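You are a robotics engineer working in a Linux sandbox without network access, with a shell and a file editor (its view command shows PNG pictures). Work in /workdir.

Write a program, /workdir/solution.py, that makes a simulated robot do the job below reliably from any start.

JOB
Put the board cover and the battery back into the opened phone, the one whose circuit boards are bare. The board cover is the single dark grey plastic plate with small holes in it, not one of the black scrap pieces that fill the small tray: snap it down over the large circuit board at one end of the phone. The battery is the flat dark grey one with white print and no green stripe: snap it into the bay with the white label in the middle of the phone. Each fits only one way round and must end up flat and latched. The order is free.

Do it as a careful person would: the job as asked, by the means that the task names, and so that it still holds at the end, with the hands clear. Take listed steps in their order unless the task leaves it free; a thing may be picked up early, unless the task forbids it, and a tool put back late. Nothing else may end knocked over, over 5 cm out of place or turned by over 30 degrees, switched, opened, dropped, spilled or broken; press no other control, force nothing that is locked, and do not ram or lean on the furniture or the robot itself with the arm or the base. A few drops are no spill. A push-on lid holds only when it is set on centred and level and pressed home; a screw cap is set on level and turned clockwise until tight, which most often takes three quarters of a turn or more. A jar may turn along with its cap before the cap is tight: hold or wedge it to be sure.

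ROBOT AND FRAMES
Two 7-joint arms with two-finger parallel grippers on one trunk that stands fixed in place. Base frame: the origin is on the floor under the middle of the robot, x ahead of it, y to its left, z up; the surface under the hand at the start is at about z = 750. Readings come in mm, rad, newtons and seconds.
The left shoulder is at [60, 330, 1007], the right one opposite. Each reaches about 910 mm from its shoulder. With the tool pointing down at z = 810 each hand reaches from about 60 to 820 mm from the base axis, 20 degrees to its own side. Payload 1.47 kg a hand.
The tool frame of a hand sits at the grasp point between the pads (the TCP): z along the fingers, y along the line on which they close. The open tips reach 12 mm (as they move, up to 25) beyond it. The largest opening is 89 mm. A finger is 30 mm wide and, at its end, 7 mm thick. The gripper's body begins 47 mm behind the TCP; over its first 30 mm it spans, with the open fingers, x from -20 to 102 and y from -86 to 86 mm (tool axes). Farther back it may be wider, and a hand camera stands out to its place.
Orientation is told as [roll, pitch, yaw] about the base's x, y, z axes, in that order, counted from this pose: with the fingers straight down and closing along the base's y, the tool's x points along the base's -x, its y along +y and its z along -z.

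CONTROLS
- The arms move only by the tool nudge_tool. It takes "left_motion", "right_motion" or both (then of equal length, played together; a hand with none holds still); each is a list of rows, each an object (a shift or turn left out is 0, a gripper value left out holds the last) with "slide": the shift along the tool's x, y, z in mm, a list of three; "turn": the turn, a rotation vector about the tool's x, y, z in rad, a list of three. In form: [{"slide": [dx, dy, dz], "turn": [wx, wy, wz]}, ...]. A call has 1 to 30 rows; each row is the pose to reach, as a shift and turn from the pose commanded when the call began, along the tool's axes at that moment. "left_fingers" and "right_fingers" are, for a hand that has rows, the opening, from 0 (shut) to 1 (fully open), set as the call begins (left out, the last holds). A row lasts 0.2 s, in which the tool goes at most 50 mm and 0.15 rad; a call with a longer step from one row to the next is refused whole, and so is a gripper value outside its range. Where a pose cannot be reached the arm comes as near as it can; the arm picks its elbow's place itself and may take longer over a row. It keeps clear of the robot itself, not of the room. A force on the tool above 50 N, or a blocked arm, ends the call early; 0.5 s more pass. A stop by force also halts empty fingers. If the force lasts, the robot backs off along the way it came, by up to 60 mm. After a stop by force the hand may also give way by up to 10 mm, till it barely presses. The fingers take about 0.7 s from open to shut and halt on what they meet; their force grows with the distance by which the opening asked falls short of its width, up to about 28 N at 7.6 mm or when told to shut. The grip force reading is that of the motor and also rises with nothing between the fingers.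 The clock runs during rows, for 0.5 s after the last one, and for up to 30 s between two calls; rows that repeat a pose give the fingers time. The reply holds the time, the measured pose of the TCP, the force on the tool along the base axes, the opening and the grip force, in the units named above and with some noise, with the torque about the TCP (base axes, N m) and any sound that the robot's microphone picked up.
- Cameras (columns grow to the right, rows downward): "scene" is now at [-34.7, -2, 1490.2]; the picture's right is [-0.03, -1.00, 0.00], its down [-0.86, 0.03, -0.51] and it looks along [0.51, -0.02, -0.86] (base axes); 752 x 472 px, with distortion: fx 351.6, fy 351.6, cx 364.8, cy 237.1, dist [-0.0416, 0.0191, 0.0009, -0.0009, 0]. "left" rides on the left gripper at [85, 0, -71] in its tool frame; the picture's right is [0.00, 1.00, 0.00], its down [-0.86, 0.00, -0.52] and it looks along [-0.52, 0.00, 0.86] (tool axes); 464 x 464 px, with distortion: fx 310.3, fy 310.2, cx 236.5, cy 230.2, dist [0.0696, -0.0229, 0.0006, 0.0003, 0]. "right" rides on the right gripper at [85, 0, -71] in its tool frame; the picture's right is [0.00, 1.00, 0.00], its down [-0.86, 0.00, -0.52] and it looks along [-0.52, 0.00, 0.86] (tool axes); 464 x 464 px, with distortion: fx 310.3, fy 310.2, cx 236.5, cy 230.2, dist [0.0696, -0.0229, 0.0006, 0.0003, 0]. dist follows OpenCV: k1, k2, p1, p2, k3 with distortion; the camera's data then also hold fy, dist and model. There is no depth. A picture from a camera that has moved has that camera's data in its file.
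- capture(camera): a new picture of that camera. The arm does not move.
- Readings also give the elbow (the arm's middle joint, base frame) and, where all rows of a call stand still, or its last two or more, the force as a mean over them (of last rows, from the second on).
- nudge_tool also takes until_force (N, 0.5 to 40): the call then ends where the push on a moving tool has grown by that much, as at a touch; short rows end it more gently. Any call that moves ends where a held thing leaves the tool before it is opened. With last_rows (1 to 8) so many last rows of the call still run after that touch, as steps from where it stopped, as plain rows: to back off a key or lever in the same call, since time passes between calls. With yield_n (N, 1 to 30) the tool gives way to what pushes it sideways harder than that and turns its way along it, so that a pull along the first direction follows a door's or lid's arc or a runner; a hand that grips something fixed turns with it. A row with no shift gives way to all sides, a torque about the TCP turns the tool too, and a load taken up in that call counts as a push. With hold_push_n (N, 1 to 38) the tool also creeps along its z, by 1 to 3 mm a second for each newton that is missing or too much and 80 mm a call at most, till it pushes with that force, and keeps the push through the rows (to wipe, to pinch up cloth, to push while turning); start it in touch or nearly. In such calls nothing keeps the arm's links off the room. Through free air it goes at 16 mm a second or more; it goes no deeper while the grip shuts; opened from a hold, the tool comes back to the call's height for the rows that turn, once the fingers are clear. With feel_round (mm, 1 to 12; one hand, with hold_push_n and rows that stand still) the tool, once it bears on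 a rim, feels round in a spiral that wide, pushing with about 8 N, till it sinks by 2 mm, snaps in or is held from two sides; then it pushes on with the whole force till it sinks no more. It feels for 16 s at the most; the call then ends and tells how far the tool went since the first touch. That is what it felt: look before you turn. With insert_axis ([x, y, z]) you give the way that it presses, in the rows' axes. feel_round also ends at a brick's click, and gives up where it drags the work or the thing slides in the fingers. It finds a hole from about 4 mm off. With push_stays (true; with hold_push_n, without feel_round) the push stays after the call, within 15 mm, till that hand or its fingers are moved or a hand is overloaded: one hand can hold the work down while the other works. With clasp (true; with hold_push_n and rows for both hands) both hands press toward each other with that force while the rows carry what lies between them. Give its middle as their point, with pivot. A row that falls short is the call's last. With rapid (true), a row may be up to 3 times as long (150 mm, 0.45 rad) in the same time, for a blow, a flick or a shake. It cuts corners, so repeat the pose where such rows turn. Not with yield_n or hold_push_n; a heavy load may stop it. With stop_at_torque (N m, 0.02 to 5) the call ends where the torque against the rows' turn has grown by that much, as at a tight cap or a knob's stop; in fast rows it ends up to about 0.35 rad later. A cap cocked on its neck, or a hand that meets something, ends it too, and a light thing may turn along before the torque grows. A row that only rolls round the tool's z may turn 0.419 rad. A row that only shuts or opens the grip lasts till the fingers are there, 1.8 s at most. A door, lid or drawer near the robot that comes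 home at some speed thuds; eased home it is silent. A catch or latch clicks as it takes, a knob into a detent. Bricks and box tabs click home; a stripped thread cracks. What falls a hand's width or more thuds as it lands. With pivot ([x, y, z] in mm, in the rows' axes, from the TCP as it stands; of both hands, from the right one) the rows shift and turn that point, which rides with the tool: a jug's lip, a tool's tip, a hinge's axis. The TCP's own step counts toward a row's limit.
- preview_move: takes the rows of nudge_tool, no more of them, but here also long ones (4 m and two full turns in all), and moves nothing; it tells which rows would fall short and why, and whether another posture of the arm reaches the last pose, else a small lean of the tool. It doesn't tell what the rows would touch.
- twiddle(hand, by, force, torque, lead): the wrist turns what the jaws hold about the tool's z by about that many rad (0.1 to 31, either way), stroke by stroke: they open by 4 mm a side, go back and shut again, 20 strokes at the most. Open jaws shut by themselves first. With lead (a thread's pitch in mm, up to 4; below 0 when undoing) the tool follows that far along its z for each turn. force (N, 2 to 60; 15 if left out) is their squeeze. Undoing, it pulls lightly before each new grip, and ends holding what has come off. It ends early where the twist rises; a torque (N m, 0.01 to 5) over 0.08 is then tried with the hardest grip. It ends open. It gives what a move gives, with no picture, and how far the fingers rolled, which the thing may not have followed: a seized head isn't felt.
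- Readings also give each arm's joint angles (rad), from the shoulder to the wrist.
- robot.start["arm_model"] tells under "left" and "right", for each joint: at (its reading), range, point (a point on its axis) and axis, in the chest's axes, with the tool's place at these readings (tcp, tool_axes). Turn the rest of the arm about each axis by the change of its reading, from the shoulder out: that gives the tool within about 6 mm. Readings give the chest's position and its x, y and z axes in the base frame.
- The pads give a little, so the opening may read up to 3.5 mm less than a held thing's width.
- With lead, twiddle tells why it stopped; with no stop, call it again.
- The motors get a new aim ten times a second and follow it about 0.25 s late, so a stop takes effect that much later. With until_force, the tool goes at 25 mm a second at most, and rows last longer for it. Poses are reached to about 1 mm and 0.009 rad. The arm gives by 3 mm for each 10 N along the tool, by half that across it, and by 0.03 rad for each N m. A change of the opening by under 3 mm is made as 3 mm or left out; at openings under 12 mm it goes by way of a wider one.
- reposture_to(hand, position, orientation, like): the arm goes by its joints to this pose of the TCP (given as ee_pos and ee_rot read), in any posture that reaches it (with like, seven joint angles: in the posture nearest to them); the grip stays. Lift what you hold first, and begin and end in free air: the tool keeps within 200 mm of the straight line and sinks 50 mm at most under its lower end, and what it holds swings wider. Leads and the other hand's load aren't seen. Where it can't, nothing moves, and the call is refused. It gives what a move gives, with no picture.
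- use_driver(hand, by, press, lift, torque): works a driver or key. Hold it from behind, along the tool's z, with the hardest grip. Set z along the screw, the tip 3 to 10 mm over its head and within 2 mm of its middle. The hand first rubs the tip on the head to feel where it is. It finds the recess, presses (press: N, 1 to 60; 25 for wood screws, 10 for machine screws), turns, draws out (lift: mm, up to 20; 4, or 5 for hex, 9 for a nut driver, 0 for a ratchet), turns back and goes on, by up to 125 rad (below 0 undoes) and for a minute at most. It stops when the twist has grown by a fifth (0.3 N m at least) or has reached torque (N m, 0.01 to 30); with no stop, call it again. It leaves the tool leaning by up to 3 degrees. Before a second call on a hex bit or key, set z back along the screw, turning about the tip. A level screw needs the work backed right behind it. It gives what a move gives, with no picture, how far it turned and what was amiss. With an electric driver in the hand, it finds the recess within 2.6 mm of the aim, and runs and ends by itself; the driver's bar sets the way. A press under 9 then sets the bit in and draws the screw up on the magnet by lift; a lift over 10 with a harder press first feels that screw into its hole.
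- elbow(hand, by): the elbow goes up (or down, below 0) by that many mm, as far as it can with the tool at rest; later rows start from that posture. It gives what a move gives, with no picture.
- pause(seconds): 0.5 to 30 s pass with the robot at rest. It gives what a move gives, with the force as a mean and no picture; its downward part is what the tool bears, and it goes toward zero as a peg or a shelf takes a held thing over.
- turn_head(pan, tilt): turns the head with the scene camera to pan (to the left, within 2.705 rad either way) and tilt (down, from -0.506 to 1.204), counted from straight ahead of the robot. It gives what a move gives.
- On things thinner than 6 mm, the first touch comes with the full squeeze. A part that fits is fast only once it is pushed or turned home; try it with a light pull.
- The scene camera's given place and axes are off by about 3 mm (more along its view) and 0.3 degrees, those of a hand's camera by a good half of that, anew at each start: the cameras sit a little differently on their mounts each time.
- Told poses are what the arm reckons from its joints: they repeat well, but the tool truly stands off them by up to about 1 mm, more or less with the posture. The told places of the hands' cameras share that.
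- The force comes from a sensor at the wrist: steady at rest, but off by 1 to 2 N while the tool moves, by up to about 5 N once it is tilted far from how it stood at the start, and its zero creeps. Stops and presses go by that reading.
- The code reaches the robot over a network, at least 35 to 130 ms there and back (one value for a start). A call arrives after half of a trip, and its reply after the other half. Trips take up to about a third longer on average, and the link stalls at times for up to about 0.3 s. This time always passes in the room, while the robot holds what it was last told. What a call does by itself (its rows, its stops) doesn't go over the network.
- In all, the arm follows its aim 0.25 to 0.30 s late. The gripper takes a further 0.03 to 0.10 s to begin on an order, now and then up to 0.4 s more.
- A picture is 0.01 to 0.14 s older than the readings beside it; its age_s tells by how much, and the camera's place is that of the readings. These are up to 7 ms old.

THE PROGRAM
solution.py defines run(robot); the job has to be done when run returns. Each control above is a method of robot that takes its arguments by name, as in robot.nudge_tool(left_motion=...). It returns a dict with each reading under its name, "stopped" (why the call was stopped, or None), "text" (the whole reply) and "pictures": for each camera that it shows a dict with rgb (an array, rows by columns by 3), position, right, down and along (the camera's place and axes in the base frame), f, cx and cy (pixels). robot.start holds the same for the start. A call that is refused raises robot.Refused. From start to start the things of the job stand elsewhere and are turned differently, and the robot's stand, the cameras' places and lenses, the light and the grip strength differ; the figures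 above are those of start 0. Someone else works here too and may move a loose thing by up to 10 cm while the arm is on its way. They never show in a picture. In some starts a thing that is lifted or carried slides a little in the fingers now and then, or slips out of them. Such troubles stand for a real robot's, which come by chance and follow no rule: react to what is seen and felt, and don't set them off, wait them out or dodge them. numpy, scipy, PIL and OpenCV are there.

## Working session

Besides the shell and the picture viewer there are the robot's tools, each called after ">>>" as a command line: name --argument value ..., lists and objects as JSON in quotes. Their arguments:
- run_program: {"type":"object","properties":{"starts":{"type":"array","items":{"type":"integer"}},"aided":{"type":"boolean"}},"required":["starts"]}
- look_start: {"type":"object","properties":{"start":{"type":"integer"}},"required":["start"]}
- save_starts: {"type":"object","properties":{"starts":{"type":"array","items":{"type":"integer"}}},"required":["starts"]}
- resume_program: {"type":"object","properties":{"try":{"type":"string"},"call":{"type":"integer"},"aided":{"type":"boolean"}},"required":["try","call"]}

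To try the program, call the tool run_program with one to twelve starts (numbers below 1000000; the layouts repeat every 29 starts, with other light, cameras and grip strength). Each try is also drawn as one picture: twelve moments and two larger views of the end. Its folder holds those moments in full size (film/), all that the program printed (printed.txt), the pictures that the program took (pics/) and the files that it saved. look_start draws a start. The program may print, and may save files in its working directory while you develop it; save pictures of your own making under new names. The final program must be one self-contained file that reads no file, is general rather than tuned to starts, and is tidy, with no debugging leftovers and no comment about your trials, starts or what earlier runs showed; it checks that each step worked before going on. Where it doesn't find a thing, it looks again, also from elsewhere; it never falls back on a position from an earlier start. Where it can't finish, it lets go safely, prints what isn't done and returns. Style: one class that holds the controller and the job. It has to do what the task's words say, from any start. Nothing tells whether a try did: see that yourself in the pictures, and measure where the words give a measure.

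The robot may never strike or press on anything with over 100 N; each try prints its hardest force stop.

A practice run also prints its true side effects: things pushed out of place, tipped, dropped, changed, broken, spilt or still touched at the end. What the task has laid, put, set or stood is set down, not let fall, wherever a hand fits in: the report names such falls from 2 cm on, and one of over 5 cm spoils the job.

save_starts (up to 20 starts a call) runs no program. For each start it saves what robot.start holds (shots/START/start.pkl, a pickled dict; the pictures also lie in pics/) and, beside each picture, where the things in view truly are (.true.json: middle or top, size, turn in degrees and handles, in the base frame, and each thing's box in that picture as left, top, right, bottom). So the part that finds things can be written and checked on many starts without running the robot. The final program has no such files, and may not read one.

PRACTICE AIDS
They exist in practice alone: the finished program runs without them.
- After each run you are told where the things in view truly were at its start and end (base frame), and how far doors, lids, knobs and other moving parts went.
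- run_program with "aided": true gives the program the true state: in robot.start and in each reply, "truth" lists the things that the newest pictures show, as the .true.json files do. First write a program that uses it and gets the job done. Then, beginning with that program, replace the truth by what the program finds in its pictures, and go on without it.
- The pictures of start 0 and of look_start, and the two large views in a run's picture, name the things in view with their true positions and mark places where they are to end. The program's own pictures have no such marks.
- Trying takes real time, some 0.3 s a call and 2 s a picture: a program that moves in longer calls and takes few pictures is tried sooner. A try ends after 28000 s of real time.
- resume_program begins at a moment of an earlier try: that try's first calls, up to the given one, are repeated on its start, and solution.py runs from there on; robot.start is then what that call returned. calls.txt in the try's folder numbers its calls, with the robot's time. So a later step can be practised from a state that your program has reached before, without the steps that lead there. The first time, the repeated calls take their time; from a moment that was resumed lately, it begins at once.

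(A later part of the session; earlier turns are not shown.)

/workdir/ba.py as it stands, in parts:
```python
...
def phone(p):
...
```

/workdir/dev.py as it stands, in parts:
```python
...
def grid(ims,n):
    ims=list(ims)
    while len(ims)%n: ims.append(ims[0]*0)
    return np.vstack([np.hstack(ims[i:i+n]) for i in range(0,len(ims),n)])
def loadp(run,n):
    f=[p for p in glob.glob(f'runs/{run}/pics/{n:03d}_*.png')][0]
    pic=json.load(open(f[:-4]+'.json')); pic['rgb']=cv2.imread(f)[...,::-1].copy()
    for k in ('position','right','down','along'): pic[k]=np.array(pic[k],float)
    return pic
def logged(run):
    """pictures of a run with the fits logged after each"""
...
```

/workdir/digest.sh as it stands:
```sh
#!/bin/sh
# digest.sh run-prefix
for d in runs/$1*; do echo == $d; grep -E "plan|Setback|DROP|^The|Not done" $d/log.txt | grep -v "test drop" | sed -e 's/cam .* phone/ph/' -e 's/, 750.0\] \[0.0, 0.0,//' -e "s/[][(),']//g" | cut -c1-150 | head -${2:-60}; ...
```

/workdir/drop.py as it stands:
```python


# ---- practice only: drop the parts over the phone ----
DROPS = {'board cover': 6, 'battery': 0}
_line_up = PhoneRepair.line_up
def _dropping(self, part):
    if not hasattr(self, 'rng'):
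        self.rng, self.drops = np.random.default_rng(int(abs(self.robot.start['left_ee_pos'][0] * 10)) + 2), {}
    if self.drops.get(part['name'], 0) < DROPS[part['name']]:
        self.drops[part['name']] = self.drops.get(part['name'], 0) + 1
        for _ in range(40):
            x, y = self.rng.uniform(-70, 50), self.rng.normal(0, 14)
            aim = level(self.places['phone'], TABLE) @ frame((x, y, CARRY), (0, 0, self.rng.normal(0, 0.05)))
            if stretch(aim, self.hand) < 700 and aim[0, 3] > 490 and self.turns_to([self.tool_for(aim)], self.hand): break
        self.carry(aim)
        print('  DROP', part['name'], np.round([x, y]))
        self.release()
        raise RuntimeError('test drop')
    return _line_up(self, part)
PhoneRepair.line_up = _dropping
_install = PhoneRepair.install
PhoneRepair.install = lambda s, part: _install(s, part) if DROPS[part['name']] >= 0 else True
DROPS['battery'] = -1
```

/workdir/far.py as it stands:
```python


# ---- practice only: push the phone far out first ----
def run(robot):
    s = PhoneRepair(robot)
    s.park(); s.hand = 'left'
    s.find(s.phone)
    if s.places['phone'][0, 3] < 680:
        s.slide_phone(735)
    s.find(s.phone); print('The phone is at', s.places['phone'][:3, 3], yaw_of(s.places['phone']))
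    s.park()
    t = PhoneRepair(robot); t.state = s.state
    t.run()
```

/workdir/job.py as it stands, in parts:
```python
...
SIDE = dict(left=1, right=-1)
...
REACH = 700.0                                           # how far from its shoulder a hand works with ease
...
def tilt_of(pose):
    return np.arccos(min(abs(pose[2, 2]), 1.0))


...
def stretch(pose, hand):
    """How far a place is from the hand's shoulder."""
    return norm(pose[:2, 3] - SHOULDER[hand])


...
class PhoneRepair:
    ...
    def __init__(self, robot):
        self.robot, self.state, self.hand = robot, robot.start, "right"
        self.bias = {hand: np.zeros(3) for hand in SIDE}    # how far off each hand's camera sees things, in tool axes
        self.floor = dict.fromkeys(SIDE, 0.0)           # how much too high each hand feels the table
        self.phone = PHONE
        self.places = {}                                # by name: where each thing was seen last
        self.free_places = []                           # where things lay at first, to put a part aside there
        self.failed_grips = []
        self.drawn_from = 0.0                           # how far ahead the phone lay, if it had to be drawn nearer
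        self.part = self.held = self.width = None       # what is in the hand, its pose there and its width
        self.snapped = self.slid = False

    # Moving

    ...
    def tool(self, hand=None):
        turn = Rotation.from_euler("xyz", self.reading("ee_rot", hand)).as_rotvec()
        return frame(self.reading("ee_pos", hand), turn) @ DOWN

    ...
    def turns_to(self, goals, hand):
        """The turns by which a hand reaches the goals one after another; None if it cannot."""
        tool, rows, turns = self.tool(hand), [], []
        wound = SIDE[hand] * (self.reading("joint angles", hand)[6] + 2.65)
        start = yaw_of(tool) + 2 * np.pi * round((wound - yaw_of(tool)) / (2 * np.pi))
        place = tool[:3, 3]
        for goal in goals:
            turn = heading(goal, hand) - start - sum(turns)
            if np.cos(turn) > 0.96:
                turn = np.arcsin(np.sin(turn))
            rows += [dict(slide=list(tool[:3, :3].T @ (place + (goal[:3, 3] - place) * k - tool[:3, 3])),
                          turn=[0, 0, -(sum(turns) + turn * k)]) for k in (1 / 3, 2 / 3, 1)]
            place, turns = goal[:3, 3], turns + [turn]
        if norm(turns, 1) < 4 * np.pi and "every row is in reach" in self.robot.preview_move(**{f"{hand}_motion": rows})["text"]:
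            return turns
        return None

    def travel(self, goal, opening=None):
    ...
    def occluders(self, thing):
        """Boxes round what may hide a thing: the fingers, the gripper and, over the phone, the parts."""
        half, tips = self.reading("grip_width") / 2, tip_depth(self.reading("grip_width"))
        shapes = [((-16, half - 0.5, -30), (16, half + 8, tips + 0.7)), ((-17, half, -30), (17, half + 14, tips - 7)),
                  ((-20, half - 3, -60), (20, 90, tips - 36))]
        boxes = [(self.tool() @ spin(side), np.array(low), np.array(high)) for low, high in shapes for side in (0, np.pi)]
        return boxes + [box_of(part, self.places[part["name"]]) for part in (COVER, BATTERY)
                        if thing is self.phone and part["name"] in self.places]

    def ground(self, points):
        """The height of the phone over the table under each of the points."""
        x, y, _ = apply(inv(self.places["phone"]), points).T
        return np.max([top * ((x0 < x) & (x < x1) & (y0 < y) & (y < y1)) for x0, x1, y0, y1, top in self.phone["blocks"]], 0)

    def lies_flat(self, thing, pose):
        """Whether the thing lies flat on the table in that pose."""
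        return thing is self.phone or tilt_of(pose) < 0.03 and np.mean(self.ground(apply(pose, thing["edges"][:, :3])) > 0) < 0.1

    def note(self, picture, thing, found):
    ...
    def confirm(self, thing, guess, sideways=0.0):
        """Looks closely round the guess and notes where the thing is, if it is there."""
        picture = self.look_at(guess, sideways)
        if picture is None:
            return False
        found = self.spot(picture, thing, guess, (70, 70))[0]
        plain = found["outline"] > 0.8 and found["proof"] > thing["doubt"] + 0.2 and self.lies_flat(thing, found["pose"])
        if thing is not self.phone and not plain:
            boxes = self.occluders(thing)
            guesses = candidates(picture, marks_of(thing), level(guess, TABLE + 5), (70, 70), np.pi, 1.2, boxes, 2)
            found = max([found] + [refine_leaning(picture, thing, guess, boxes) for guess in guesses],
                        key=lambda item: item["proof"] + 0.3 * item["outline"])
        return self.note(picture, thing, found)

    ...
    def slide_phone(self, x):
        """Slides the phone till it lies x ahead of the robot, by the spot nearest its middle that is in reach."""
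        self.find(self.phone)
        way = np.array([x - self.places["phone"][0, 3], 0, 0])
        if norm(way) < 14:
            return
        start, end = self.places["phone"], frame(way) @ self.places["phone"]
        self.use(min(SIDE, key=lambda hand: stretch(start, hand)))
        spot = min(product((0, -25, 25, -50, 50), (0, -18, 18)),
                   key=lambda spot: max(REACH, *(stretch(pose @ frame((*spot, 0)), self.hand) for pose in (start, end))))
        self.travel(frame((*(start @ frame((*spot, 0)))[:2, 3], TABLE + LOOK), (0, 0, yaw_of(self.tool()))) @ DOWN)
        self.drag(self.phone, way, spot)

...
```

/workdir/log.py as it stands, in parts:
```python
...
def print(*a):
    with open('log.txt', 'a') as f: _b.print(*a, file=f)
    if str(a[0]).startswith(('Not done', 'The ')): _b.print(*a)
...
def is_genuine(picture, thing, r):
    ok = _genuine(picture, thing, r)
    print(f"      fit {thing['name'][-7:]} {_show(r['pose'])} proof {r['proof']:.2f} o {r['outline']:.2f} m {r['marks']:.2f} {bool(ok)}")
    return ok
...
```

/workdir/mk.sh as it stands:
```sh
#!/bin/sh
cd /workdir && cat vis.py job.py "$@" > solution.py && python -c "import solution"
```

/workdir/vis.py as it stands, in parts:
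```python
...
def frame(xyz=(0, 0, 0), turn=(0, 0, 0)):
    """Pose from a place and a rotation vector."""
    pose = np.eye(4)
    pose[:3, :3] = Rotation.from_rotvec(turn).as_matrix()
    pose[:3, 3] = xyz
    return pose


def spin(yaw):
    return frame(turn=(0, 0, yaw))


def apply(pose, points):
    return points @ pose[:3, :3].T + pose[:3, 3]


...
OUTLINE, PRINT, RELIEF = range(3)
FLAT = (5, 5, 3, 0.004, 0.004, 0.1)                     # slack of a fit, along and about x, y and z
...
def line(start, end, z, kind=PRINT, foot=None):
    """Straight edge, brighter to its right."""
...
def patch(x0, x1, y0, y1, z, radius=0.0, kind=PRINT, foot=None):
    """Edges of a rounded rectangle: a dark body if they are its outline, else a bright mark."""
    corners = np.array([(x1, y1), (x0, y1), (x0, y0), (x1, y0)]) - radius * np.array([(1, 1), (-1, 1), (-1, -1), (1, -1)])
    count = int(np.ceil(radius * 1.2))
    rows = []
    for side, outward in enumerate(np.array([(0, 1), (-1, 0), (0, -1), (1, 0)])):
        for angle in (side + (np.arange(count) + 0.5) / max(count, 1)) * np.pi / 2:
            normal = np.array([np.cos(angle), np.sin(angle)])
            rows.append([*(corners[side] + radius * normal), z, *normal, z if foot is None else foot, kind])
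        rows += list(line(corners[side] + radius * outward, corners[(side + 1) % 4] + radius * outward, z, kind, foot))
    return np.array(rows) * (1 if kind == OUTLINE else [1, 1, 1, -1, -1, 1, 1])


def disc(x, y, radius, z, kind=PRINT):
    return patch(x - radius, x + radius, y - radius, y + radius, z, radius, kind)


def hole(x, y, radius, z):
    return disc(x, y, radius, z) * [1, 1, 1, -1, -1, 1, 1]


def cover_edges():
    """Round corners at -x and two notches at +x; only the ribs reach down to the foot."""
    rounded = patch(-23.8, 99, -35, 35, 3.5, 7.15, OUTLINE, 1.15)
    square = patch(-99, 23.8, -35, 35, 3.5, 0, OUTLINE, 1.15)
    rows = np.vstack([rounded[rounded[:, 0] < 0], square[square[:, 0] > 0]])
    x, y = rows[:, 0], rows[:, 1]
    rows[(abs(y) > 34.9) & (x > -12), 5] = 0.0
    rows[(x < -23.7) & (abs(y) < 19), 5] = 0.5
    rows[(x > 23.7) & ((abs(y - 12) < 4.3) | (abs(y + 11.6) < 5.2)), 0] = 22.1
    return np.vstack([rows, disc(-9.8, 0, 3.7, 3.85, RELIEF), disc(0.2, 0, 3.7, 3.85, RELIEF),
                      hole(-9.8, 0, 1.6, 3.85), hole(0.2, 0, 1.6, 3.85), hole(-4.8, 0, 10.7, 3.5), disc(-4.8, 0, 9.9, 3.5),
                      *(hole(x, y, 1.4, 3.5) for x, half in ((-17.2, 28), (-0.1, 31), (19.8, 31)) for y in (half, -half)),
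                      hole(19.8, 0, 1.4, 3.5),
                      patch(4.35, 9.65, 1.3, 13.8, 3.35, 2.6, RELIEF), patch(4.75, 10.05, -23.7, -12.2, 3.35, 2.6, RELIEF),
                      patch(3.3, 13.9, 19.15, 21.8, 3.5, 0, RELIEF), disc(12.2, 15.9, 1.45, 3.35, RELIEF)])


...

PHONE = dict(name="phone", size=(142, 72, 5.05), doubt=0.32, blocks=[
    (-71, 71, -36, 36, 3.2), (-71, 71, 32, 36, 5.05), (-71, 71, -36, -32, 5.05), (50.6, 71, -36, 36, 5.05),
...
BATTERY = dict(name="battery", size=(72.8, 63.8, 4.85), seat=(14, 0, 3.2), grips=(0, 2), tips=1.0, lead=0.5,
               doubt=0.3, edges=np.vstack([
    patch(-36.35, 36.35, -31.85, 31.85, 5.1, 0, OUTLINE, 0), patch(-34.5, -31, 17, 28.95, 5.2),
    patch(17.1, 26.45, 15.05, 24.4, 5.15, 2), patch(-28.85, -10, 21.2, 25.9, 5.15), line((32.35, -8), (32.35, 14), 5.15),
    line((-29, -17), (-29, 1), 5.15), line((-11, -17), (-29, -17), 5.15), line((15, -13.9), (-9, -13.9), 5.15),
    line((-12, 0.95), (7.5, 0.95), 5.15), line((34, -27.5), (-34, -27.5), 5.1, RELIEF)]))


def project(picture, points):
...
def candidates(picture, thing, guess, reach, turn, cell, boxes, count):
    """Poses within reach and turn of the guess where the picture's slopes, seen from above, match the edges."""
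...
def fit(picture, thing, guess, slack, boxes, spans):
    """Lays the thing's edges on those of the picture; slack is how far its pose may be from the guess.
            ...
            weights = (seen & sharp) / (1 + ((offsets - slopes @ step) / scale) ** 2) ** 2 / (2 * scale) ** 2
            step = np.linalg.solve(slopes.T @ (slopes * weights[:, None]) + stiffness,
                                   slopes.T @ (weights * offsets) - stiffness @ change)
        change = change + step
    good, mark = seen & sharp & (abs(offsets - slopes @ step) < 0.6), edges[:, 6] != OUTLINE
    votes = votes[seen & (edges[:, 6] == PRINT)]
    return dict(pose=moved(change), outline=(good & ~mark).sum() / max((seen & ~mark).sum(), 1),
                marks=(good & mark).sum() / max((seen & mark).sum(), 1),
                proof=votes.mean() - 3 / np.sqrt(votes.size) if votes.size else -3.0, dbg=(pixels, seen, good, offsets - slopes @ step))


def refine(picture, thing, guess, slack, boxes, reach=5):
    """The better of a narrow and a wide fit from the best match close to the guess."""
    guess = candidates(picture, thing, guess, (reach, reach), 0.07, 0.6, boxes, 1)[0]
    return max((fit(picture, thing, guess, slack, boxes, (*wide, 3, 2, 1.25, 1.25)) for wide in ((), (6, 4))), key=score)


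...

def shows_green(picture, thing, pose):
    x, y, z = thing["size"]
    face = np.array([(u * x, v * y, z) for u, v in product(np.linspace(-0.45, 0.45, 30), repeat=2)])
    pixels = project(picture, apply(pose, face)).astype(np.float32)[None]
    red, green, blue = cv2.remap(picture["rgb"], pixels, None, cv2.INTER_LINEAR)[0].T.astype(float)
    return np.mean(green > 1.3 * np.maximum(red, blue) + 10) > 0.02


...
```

```bash
cd /workdir && cat > /tmp/x.py <<'EOF'
def edit(name, pairs):
    s = open(name).read()
    for a, b in pairs:
        assert s.count(a) == 1, (name, s.count(a), a)
        s = s.replace(a, b)
    open(name, 'w').write(s)
edit('vis.py', [
('''def shows_green(picture, thing, pose):
''', '''def shows_green(picture, thing, pose):
    """Whether a part of the thing's top is much greener than the rest, as the stripe of the wrong battery is."""
'''),
('''cv2.INTER_LINEAR)[0].T.astype(float)
    return np.mean(green > 1.3 * np.maximum(red, blue) + 10) > 0.02
''', '''cv2.INTER_LINEAR)[0].T + 10.0
    greenness = green / np.maximum(red, blue)
    return np.percentile(greenness, 97) > 1.22 * np.median(greenness)
'''),
(''', dbg=(pixels, seen, good, offsets - slopes @ step))''', ''')'''),
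('''    corners = np.array([(x1, y1), (x0, y1), (x0, y0), (x1, y0)]) - radius * np.array([(1, 1), (-1, 1), (-1, -1), (1, -1)])
''', '''    x0, x1, y0, y1 = x0 + radius, x1 - radius, y0 + radius, y1 - radius
    corners = np.array([(x1, y1), (x0, y1), (x0, y0), (x1, y0)])
'''),
('''    return np.vstack([rows, disc(-9.8, 0, 3.7, 3.85, RELIEF), disc(0.2, 0, 3.7, 3.85, RELIEF),
                      hole(-9.8, 0, 1.6, 3.85), hole(0.2, 0, 1.6, 3.85), hole(-4.8, 0, 10.7, 3.5), disc(-4.8, 0, 9.9, 3.5),
                      *(hole(x, y, 1.4, 3.5) for x, half in ((-17.2, 28), (-0.1, 31), (19.8, 31)) for y in (half, -half)),
                      hole(19.8, 0, 1.4, 3.5),
                      patch(4.35, 9.65, 1.3, 13.8, 3.35, 2.6, RELIEF), patch(4.75, 10.05, -23.7, -12.2, 3.35, 2.6, RELIEF),
                      patch(3.3, 13.9, 19.15, 21.8, 3.5, 0, RELIEF), disc(12.2, 15.9, 1.45, 3.35, RELIEF)])
''', '''    return np.vstack([
        rows, disc(-9.8, 0, 3.7, 3.85, RELIEF), disc(0.2, 0, 3.7, 3.85, RELIEF), hole(-9.8, 0, 1.6, 3.85),
        hole(0.2, 0, 1.6, 3.85), hole(-4.8, 0, 10.7, 3.5), disc(-4.8, 0, 9.9, 3.5), hole(19.8, 0, 1.4, 3.5),
        *(hole(x, y, 1.4, 3.5) for x, half in ((-17.2, 28), (-0.1, 31), (19.8, 31)) for y in (half, -half)),
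        patch(4.35, 9.65, 1.3, 13.8, 3.35, 2.6, RELIEF), patch(4.75, 10.05, -23.7, -12.2, 3.35, 2.6, RELIEF),
        patch(3.3, 13.9, 19.15, 21.8, 3.5, 0, RELIEF), disc(12.2, 15.9, 1.45, 3.35, RELIEF)])
'''),
('''PHONE = dict(name="phone"''', '''# doubt: the proof that a fit must exceed. blocks: the phone's heights, as x0, x1, y0, y1, top. seat: a part's place
# in the phone. grips: the quarter turns of the hand that can set it in, the two best first. tips: how high over its
# foot the fingertips go. lead: how far along x from its seat it is lowered, to clear the contacts.
PHONE = dict(name="phone"'''),
('''    patch(17.1, 26.45, 15.05, 24.4, 5.15, 2), patch(-28.85, -10, 21.2, 25.9, 5.15), line((32.35, -8), (32.35, 14), 5.15),
    line((-29, -17), (-29, 1), 5.15), line((-11, -17), (-29, -17), 5.15), line((15, -13.9), (-9, -13.9), 5.15),
    line((-12, 0.95), (7.5, 0.95), 5.15), line((34, -27.5), (-34, -27.5), 5.1, RELIEF)]))
''', '''    patch(17.1, 26.45, 15.05, 24.4, 5.15, 2), patch(-28.85, -10, 21.2, 25.9, 5.15),
    line((32.35, -8), (32.35, 14), 5.15), line((-29, -17), (-29, 1), 5.15), line((-11, -17), (-29, -17), 5.15),
    line((15, -13.9), (-9, -13.9), 5.15), line((-12, 0.95), (7.5, 0.95), 5.15),
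    line((34, -27.5), (-34, -27.5), 5.1, RELIEF)]))
'''),
('''    return max((fit(picture, thing, guess, slack, boxes, (*wide, 3, 2, 1.25, 1.25)) for wide in ((), (6, 4))), key=score)
''', '''    fits = [fit(picture, thing, guess, slack, boxes, (*wide, 3, 2, 1.25, 1.25)) for wide in ((), (6, 4))]
    return max(fits, key=score)
'''),
])
edit('job.py', [
('''        if norm(turns, 1) < 4 * np.pi and "every row is in reach" in self.robot.preview_move(**{f"{hand}_motion": rows})["text"]:
            return turns
        return None
''', '''        if norm(turns, 1) >= 4 * np.pi:
            return None
        preview = self.robot.preview_move(**{f"{hand}_motion": rows})
        return turns if "every row is in reach" in preview["text"] else None
'''),
('''        boxes = [(self.tool() @ spin(side), np.array(low), np.array(high)) for low, high in shapes for side in (0, np.pi)]
''', '''        boxes = [(self.tool() @ spin(side), *np.array(corners)) for corners in shapes for side in (0, np.pi)]
'''),
('''        return np.max([top * ((x0 < x) & (x < x1) & (y0 < y) & (y < y1)) for x0, x1, y0, y1, top in self.phone["blocks"]], 0)
''', '''        tops = [top * ((x0 < x) & (x < x1) & (y0 < y) & (y < y1)) for x0, x1, y0, y1, top in self.phone["blocks"]]
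        return np.max(tops, 0)
'''),
('''        return thing is self.phone or tilt_of(pose) < 0.03 and np.mean(self.ground(apply(pose, thing["edges"][:, :3])) > 0) < 0.1
''', '''        if thing is self.phone:
            return True
        return tilt_of(pose) < 0.03 and np.mean(self.ground(apply(pose, thing["edges"][:, :3])) > 0) < 0.1
'''),
('''        plain = found["outline"] > 0.8 and found["proof"] > thing["doubt"] + 0.2 and self.lies_flat(thing, found["pose"])
        if thing is not self.phone and not plain:
''', '''        plain = found["outline"] > 0.8 and found["proof"] > thing["doubt"] + 0.2
        if thing is not self.phone and not (plain and self.lies_flat(thing, found["pose"])):
'''),
('''        spot = min(product((0, -25, 25, -50, 50), (0, -18, 18)),
                   key=lambda spot: max(REACH, *(stretch(pose @ frame((*spot, 0)), self.hand) for pose in (start, end))))
''', '''        spot = min(product((0, -25, 25, -50, 50), (0, -18, 18)),
                   key=lambda xy: max(REACH, *(stretch(pose @ frame((*xy, 0)), self.hand) for pose in (start, end))))
'''),
('''        self.bias = {hand: np.zeros(3) for hand in SIDE}    # how far off each hand's camera sees things, in tool axes
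''', '''        self.bias = {h: np.zeros(3) for h in SIDE}      # how far off each hand's camera sees things, in tool axes
'''),
('''        self.failed_grips = []
        self.drawn_from''', '''        self.failed_grips = []                          # grips that did not get the part off its place
        self.drawn_from'''),
('''        self.snapped = self.slid = False

''', '''        self.snapped = self.slid = False                # whether the part was heard to snap; was slid along the bay

'''),
])
EOF
python < /tmp/x.py; awk 'length > 120 {print FILENAME": "FNR": "length}' vis.py job.py
cat > /tmp/x.py <<'EOF'
import numpy as np, vis, vis_v2
for n in ('PHONE', 'COVER', 'BATTERY'):
    a, b = getattr(vis, n)['edges'], getattr(vis_v2, n)['edges']
    key = lambda e: np.round(np.nan_to_num(e, nan=-99), 6)[np.lexsort(np.round(np.nan_to_num(e, nan=-99), 4).T)]
    print(n, a.shape, b.shape, np.allclose(key(a), key(b)))
from dev import loadp
from vis import *
for s in (21, 15):
    for n in (6, 9):
        pic = loadp(f'026_start{s}', n)
        gs = candidates(pic, BATTERY, frame((550, -550, 750)), (60, 60), np.pi, 2.0, [], 1)
        f = refine(pic, BATTERY, gs[0], FLAT, [])
        print(s, n, shows_green(pic, BATTERY, f['pose']), is_genuine(pic, BATTERY, f))
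EOF
python < /tmp/x.py; ./mk.sh log.py far.py; python -m pyflakes solution.py 2>&1 | head
```

```text
PHONE (543, 7) (543, 7) True
COVER (444, 7) (444, 7) True
BATTERY (373, 7) (373, 7) True
21 6 True False
21 9 True False
15 6 True False
15 9 True False
python3.13: No module named pyflakes
```

```bash
cd /workdir && sed -i 's/ it is lowered, to clear the contacts\./ it is aimed./' vis.py && grep -n -B2 "it is aimed" vis.py && ./mk.sh log.py far.py
```

```text
106-# doubt: the proof that a fit must exceed. blocks: the phone's heights, as x0, x1, y0, y1, top. seat: a part's place
107-# in the phone. grips: the quarter turns of the hand that can set it in, the two best first. tips: how high over its
108:# foot the fingertips go. lead: how far along x from its seat it is aimed.
```

>>> run_program --starts '[21,26]'

```text
start 21: the program ran to its end; ended at 250 s after 190 calls; force stops 0; side effects: phone was pushed out of place; picture: runs/027_start21/film.png
truly, at the start (base frame, mm): opened phone middle [587.0, 12.0, 753.0], turned -169.0 degrees; curved tweezers middle [671.0, -230.0, 758.0], turned 138.0 degrees; curved tweezers leg middle [680.0, -229.0, 756.0], turned to -0.0 degrees (shut 0.0, open 6.0); metal spudger middle [681.0, -180.0, 754.0], turned -158.0 degrees; blue double brush middle [688.0, -153.0, 759.0], turned -63.0 degrees; charger switch middle [675.0, -399.0, 770.0], slid to 0.0 (shut 0.0, open 14.0); old phone battery middle [540.0, -100.0, 753.0], turned 90.0 degrees; black board cover middle [540.0, 100.0, 752.0], turned 90.0 degrees; precision screwdriver middle [744.0, -93.0, 757.0], turned -144.0 degrees; battery charger middle [714.0, -434.0, 758.0], turned -90.0 degrees; green toothbrush middle [823.0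, -304.0, 758.0], turned -13.0 degrees; flat wooden brush middle [811.0, -166.0, 754.0], turned -7.0 degrees; small speckled brush middle [836.0, -261.0, 753.0], turned 2.0 degrees; red screwdriver middle [856.0, -245.0, 757.0], turned 8.0 degrees; long maroon brush middle [830.0, -276.0, 755.0], turned 0.0 degrees; broad tweezers leg middle [837.0, -232.0, 756.0], turned to -0.0 degrees (shut 0.0, open 4.0)
truly, at the end (base frame, mm): opened phone middle [702.0, 10.0, 753.0], turned -170.0 degrees; new phone battery middle [550.0, -550.0, 753.0], turned -78.0 degrees; charger switch middle [675.0, -399.0, 770.0], slid to 0.0 (shut 0.0, open 14.0); steel parts dish middle [560.0, -670.0, 771.0], turned -90.0 degrees; battery charger middle [714.0, -434.0, 758.0], turned -90.0 degrees; curved tweezers middle [671.0, -230.0, 758.0], turned 138.0 degrees; curved tweezers leg middle [680.0, -229.0, 756.0], turned to -0.0 degrees (shut 0.0, open 6.0)
truly, parts that move: curved tweezers leg turns from 0 (shut) to 6 (open) degrees: -0 at the start, -0 to -0 on the way, -0 at the end; charger switch slides from 0 (shut) to 14 (open) mm: 0 at the start, 0 to 0 on the way, 0 at the end; broad tweezers leg turns from 0 (shut) to 4 (open) degrees: -0 at the start, -0 to -0 on the way, -0 at the end; long volume key slides from 0 (shut) to 1 (open) mm: -0 at the start, -0 to -0 on the way, -0 at the end; screwdriver swivel turns from 0 (shut) to 360 (open) degrees: 0 at the start, 0 to 0 on the way, 0 at the end; phone power key slides from 0 (shut) to 1 (open) mm: -0 at the start, -0 to -0 on the way, -0 at the end; straight tweezers leg turns from 0 (shut) to 8 (open) degrees: -0 at the start, -0 to -0 on the way, -0 at the end
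The phone is at [732.77607198  11.04963565 750.        ] -2.9582296651778313
The board cover is latched in the phone.
The battery is latched in the phone.

start 26: the program ran to its end; ended at 250 s after 187 calls; force stops 0; side effects: none; picture: runs/027_start26/film.png
truly, at the start (base frame, mm): opened phone middle [643.0, 20.0, 753.0], turned -11.0 degrees; black board cover middle [540.0, 100.0, 752.0], turned 90.0 degrees; old phone battery middle [540.0, -100.0, 753.0], turned 90.0 degrees; long volume key middle [590.0, -8.0, 754.0], slid to -0.0 (shut 0.0, open 1.0); metal spudger middle [681.0, -180.0, 754.0], turned -158.0 degrees; curved tweezers middle [671.0, -230.0, 758.0], turned 138.0 degrees; curved tweezers leg middle [680.0, -229.0, 756.0], turned to -0.0 degrees (shut 0.0, open 6.0); blue double brush middle [688.0, -153.0, 759.0], turned -63.0 degrees; white back cover middle [768.0, 96.0, 754.0], turned 136.0 degrees
truly, at the end (base frame, mm): opened phone middle [695.0, 18.0, 753.0], turned -11.0 degrees; new phone battery middle [550.0, -550.0, 753.0], turned -78.0 degrees; charger switch middle [675.0, -399.0, 770.0], slid to 0.0 (shut 0.0, open 14.0); steel parts dish middle [560.0, -670.0, 771.0], turned -90.0 degrees; battery charger middle [714.0, -434.0, 758.0], turned -90.0 degrees; curved tweezers middle [671.0, -230.0, 758.0], turned 138.0 degrees; curved tweezers leg middle [680.0, -229.0, 756.0], turned to -0.0 degrees (shut 0.0, open 6.0)
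truly, parts that move: long volume key slides from 0 (shut) to 1 (open) mm: -0 at the start, -0 to -0 on the way, -0 at the end; curved tweezers leg turns from 0 (shut) to 6 (open) degrees: -0 at the start, -0 to -0 on the way, -0 at the end; screwdriver swivel turns from 0 (shut) to 360 (open) degrees: 0 at the start, 0 to 0 on the way, 0 at the end; phone power key slides from 0 (shut) to 1 (open) mm: -0 at the start, -0 to -0 on the way, -0 at the end; straight tweezers leg turns from 0 (shut) to 8 (open) degrees: -0 at the start, -0 to -0 on the way, -0 at the end; broad tweezers leg turns from 0 (shut) to 4 (open) degrees: -0 at the start, -0 to -0 on the way, -0 at the end; charger switch slides from 0 (shut) to 14 (open) mm: 0 at the start, 0 to 0 on the way, 0 at the end
The phone is at [718.78008985  20.46308964 750.        ] -0.19435723325156187
The board cover is latched in the phone.
The battery is latched in the phone.
```

```bash
cd /workdir && sed -i "s/^DROPS = .*/DROPS = {'board cover': 1, 'battery': 5}/; /^DROPS\['battery'\] = -1/d" drop.py && ./mk.sh log.py drop.py && tail -5 drop.py
```

```text
        raise RuntimeError('test drop')
    return _line_up(self, part)
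PhoneRepair.line_up = _dropping
_install = PhoneRepair.install
PhoneRepair.install = lambda s, part: _install(s, part) if DROPS[part['name']] >= 0 else True
```

>>> run_program --starts '[3,8,17]'

```text
start 3: the program ran to its end; ended at 322 s after 262 calls; force stops 0; side effects: none; picture: runs/028_start3/film.png
truly, at the start (base frame, mm): opened phone middle [651.0, 53.0, 753.0], turned 94.0 degrees; black board cover middle [540.0, 100.0, 752.0], turned 90.0 degrees; old phone battery middle [540.0, -100.0, 753.0], turned 90.0 degrees; metal spudger middle [681.0, -180.0, 754.0], turned -158.0 degrees; blue double brush middle [688.0, -153.0, 759.0], turned -63.0 degrees; curved tweezers middle [671.0, -230.0, 758.0], turned 138.0 degrees; curved tweezers leg middle [680.0, -229.0, 756.0], turned to -0.0 degrees (shut 0.0, open 6.0); precision screwdriver middle [744.0, -93.0, 757.0], turned -144.0 degrees; white back cover middle [768.0, 96.0, 754.0], turned 136.0 degrees; charger switch middle [675.0, -399.0, 770.0], slid to 0.0 (shut 0.0, open 14.0)
truly, at the end (base frame, mm): opened phone middle [654.0, 51.0, 753.0], turned 92.0 degrees; new phone battery middle [550.0, -550.0, 753.0], turned -78.0 degrees; charger switch middle [675.0, -399.0, 770.0], slid to 0.0 (shut 0.0, open 14.0); steel parts dish middle [560.0, -670.0, 771.0], turned -90.0 degrees; battery charger middle [714.0, -434.0, 758.0], turned -90.0 degrees; curved tweezers middle [671.0, -230.0, 758.0], turned 138.0 degrees; curved tweezers leg middle [680.0, -229.0, 756.0], turned to -0.0 degrees (shut 0.0, open 6.0)
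truly, parts that move: curved tweezers leg turns from 0 (shut) to 6 (open) degrees: -0 at the start, -0 to -0 on the way, -0 at the end; charger switch slides from 0 (shut) to 14 (open) mm: 0 at the start, 0 to 0 on the way, 0 at the end; screwdriver swivel turns from 0 (shut) to 360 (open) degrees: 0 at the start, 0 to 0 on the way, 0 at the end; phone power key slides from 0 (shut) to 1 (open) mm: -0 at the start, -0 to -0 on the way, -0 at the end; long volume key slides from 0 (shut) to 1 (open) mm: -0 at the start, -0 to -0 on the way, -0 at the end; straight tweezers leg turns from 0 (shut) to 8 (open) degrees: -0 at the start, -0 to -0 on the way, -0 at the end; broad tweezers leg turns from 0 (shut) to 4 (open) degrees: -0 at the start, -0 to -0 on the way, -0 at the end
The board cover is latched in the phone.
The battery is latched in the phone.

start 8: the program ran to its end; ended at 305 s after 263 calls; force stops 0; side effects: none; picture: runs/028_start8/film.png
truly, at the start (base frame, mm): opened phone middle [659.0, 33.0, 753.0], turned 177.0 degrees; black board cover middle [590.0, 100.0, 752.0], turned 90.0 degrees; old phone battery middle [590.0, -100.0, 753.0], turned 90.0 degrees; metal spudger middle [731.0, -180.0, 754.0], turned -158.0 degrees; curved tweezers middle [721.0, -230.0, 758.0], turned 138.0 degrees; curved tweezers leg middle [730.0, -229.0, 756.0], turned to -0.0 degrees (shut 0.0, open 6.0); blue double brush middle [738.0, -153.0, 759.0], turned -63.0 degrees
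truly, at the end (base frame, mm): opened phone middle [611.0, 28.0, 753.0], turned 180.0 degrees; new phone battery middle [600.0, -550.0, 753.0], turned -78.0 degrees; charger switch middle [725.0, -399.0, 770.0], slid to 0.0 (shut 0.0, open 14.0); steel parts dish middle [610.0, -670.0, 771.0], turned -90.0 degrees
truly, parts that move: curved tweezers leg turns from 0 (shut) to 6 (open) degrees: -0 at the start, -0 to -0 on the way, -0 at the end; screwdriver swivel turns from 0 (shut) to 360 (open) degrees: 0 at the start, 0 to 0 on the way, 0 at the end; long volume key slides from 0 (shut) to 1 (open) mm: -0 at the start, -0 to -0 on the way, -0 at the end; phone power key slides from 0 (shut) to 1 (open) mm: -0 at the start, -0 to -0 on the way, -0 at the end; straight tweezers leg turns from 0 (shut) to 8 (open) degrees: -0 at the start, -0 to -0 on the way, -0 at the end; broad tweezers leg turns from 0 (shut) to 4 (open) degrees: -0 at the start, -0 to -0 on the way, -0 at the end; charger switch slides from 0 (shut) to 14 (open) mm: 0 at the start, 0 to 0 on the way, 0 at the end
The board cover is latched in the phone.
The battery is latched in the phone.

start 17: the program ran to its end; ended at 344 s after 273 calls; force stops 0; side effects: none; picture: runs/028_start17/film.png
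truly, at the start (base frame, mm): opened phone middle [631.0, -35.0, 753.0], turned 90.0 degrees; old phone battery middle [540.0, -150.0, 753.0], turned 90.0 degrees; black board cover middle [540.0, 50.0, 752.0], turned 90.0 degrees; metal spudger middle [681.0, -230.0, 754.0], turned -158.0 degrees; curved tweezers middle [671.0, -280.0, 758.0], turned 138.0 degrees; blue double brush middle [688.0, -203.0, 759.0], turned -63.0 degrees; curved tweezers leg middle [680.0, -279.0, 756.0], turned to -0.0 degrees (shut 0.0, open 6.0); white back cover middle [768.0, 46.0, 754.0], turned 136.0 degrees; speaker module middle [800.0, 280.0, 752.0], turned -90.0 degrees; precision screwdriver middle [744.0, -143.0, 757.0], turned -144.0 degrees; charger switch middle [675.0, -449.0, 770.0], slid to 0.0 (shut 0.0, open 14.0); screwdriver swivel middle [800.0, -102.0, 758.0], turned to 0.0 degrees (shut 0.0, open 360.0); flat wooden brush middle [811.0, -216.0, 754.0], turned -7.0 degrees; big yellow screwdriver middle [870.0, -197.0, 758.0], turned -6.0 degrees; battery charger middle [714.0, -484.0, 758.0], turned -90.0 degrees
truly, at the end (base frame, mm): opened phone middle [634.0, -35.0, 753.0], turned 89.0 degrees; new phone battery middle [550.0, -600.0, 753.0], turned -78.0 degrees; charger switch middle [675.0, -449.0, 770.0], slid to 0.0 (shut 0.0, open 14.0); curved tweezers middle [671.0, -280.0, 758.0], turned 138.0 degrees; curved tweezers leg middle [680.0, -279.0, 756.0], turned to -0.0 degrees (shut 0.0, open 6.0); metal spudger middle [681.0, -230.0, 754.0], turned -158.0 degrees; battery charger middle [714.0, -484.0, 758.0], turned -90.0 degrees
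truly, parts that move: curved tweezers leg turns from 0 (shut) to 6 (open) degrees: -0 at the start, -0 to -0 on the way, -0 at the end; charger switch slides from 0 (shut) to 14 (open) mm: 0 at the start, 0 to 0 on the way, 0 at the end; screwdriver swivel turns from 0 (shut) to 360 (open) degrees: 0 at the start, 0 to 0 on the way, 0 at the end; straight tweezers leg turns from 0 (shut) to 8 (open) degrees: -0 at the start, -0 to -0 on the way, -0 at the end; phone power key slides from 0 (shut) to 1 (open) mm: -0 at the start, -0 to -0 on the way, -0 at the end; long volume key slides from 0 (shut) to 1 (open) mm: -0 at the start, -0 to -0 on the way, -0 at the end; broad tweezers leg turns from 0 (shut) to 4 (open) degrees: -0 at the start, -0 to -0 on the way, -0 at the end
The board cover is latched in the phone.
The battery is latched in the phone.
```

```bash
cd /workdir && ./digest.sh 028 70
```

```text
== runs/028_start17
  plan left 1 0 tips -inf offset 130.77 90.86 -5.05 0.0 0.0 0.15 ph 630.16 -32.55 89.88
  DROP board cover  33. -21.
  plan left 0 0 tips -2.1 offset 83.09 -19.52 0.01 1.0 1.14 5.82 ph 632.44 -34.74 89.92
The board cover is latched in the phone.
  plan right 0 0 tips -inf offset -127.35 90.4 -3.2 0.0 0.0 0.15 ph 631.59 -36.18 89.81
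Setback: the battery slipped out of the fingers
  plan right 2 0 tips 0.6 offset -53.22 -2.08 5.27 -0.17 1.42 -1.8 ph 632.12 -33.61 89.59
  DROP battery -58.  16.
  plan right 2 0 tips -1.1 offset -68.22 15.35 5.64 -1.56 0.19 7.5 ph 630.24 -36.88 89.59
  DROP battery 46. -2.
  plan right 0 0 tips 0.4 offset 32.49 -0.58 2.12 1.05 0.05 2.49 ph 630.03 -36.92 89.44
Setback: the battery slipped out of the fingers
  plan right 0 0 tips 0.7 offset 13.09 -1.28 1.86 0.5 -1.38 -3.64 ph 631.7 -33.5 89.31
  DROP battery  11. -10.
  plan right 0 0 tips -2.2 offset -3.13 -9.74 3.2 -0.37 2.69 1.01 ph 631.62 -33.49 89.35
The battery is latched in the phone.
== runs/028_start3
  plan left 1 0 tips -inf offset 99.95 108.04 -5.05 0.0 0.0 -3.65 ph 651.69 52.3 93.5
  DROP board cover -26.  18.
  plan left 1 -25 tips -0.1 offset 20.24 18.04 -0.07 -1.67 2.67 0.19 ph 651.34 53.09 93.48
The board cover is latched in the phone.
  plan left 0 0 tips -inf offset -157.61 119.44 -3.2 0.0 0.0 -3.27 ph 651.98 50.1 93.15
  DROP battery  1. 13.
  plan left 0 0 tips -2.4 offset -12.65 13.01 3.66 0.4 3.26 7.09 ph 652.11 50.11 93.11
  DROP battery -19.   2.
  plan left 0 0 tips 0.2 offset -33.32 2.15 4.8 0.08 4.65 -1.32 ph 651.97 50.33 93.12
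  DROP battery 36.  4.
  plan left 2 -20 tips 0.7 offset 21.59 3.8 1.85 1.25 -1.82 1.36 ph 652.18 50.47 93.09
  DROP battery -12. -18.
  plan left 0 0 tips -2.3 offset -24.55 -18.42 4.01 -0.72 4.34 -7.12 ph 652.41 49.76 93.07
  DROP battery -33.   2.
  plan left 2 0 tips 0.2 offset -47.14 0.99 5.45 0.07 1.74 4.11 ph 651.99 50.19 93.02
The battery is latched in the phone.
== runs/028_start8
  plan left 0 0 tips -inf offset 63.32 -69.6 -5.05 0.0 0.0 -89.79 ph 610.23 30.75 179.88
  DROP board cover -8. 12.
  plan left 1 0 tips 0.5 offset 32.18 11.39 -0.17 0.65 3.74 -1.89 ph 603.39 30.05 179.89
The board cover is latched in the phone.
  plan left 0 0 tips -inf offset 1.68 126.09 -3.2 0.0 0.0 -89.75 ph 609.83 25.98 179.87
  DROP battery 32. -5.
  plan left 0 0 tips 0.8 offset 14.14 -0.28 1.91 -0.67 -1.44 2.71 ph 606.11 28.41 179.79
  DROP battery  10. -18.
  plan left 0 0 tips -2.7 offset -3.65 -16.98 3.49 0.23 3.09 -1.27 ph 606.42 28.59 179.83
  DROP battery 43. -7.
  plan left 0 0 tips -1.1 offset 32.74 -7.99 2.27 1.38 0.34 0.03 ph 606.51 28.86 179.8
  DROP battery 27. -5.
  plan left 0 0 tips -1.2 offset 13.1 -4.77 2.35 1.1 0.11 -2.05 ph 606.39 28.55 179.76
  DROP battery -63.  -5.
  plan left 0 0 tips 0.2 offset -77.07 -4.12 5.59 0.23 -3.33 -2.7 ph 606.33 28.6 179.78
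The battery is latched in the phone.
```

```bash
cd /workdir && ./mk.sh && wc -l solution.py && grep -n -i -E "dbg|debug|open\(|trial|start [0-9]|practice|truth|TODO" solution.py; cat > /tmp/x.py <<'EOF'
import ast, re
src = open('solution.py').read()
tree = ast.parse(src)
names = [n.name for n in ast.walk(tree) if isinstance(n, (ast.FunctionDef, ast.ClassDef))]
names += [t.id for n in tree.body if isinstance(n, ast.Assign) for tt in n.targets for t in ast.walk(tt) if isinstance(t, ast.Name)]
names += [a.asname or a.name for n in tree.body if isinstance(n, (ast.Import, ast.ImportFrom)) for a in n.names]
for n in names:
    if len(re.findall(rf'\b{n}\b', src)) < 2: print('unused', n)
print(sorted(set(re.findall(r'self\.(\w+)', src)) - set(names)))
EOF
python < /tmp/x.py; head -30 runs/028_start3/calls.txt; grep -c . runs/028_start3/calls.txt; grep -i snap runs/028_start3/calls.txt | head
```

```text
884 solution.py
unused __init__
['bias', 'drawn_from', 'failed_grips', 'floor', 'free_places', 'hand', 'held', 'part', 'phone', 'places', 'robot', 'slid', 'snapped', 'state', 'width']
1 2.4 s nudge_tool
2 3.4 s reposture_to
3 3.5 s preview_move
4 4.5 s nudge_tool
5 4.6 s preview_move
6 6.6 s nudge_tool
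7 6.7 s capture
8 9.1 s preview_move
9 9.2 s preview_move
10 11.6 s nudge_tool
11 11.7 s capture
12 13.2 s preview_move
13 14.6 s nudge_tool
14 14.7 s preview_move
15 16.7 s nudge_tool
16 16.8 s capture
17 18.3 s preview_move
18 18.4 s preview_move
19 20.6 s nudge_tool
20 20.7 s capture
21 21.4 s preview_move
22 21.6 s preview_move
23 27.2 s nudge_tool
24 32.0 s nudge_tool
25 32.1 s capture
26 33.3 s nudge_tool
27 34.3 s nudge_tool
28 36.4 s nudge_tool
29 37.4 s nudge_tool
30 39.2 s nudge_tool
262
```

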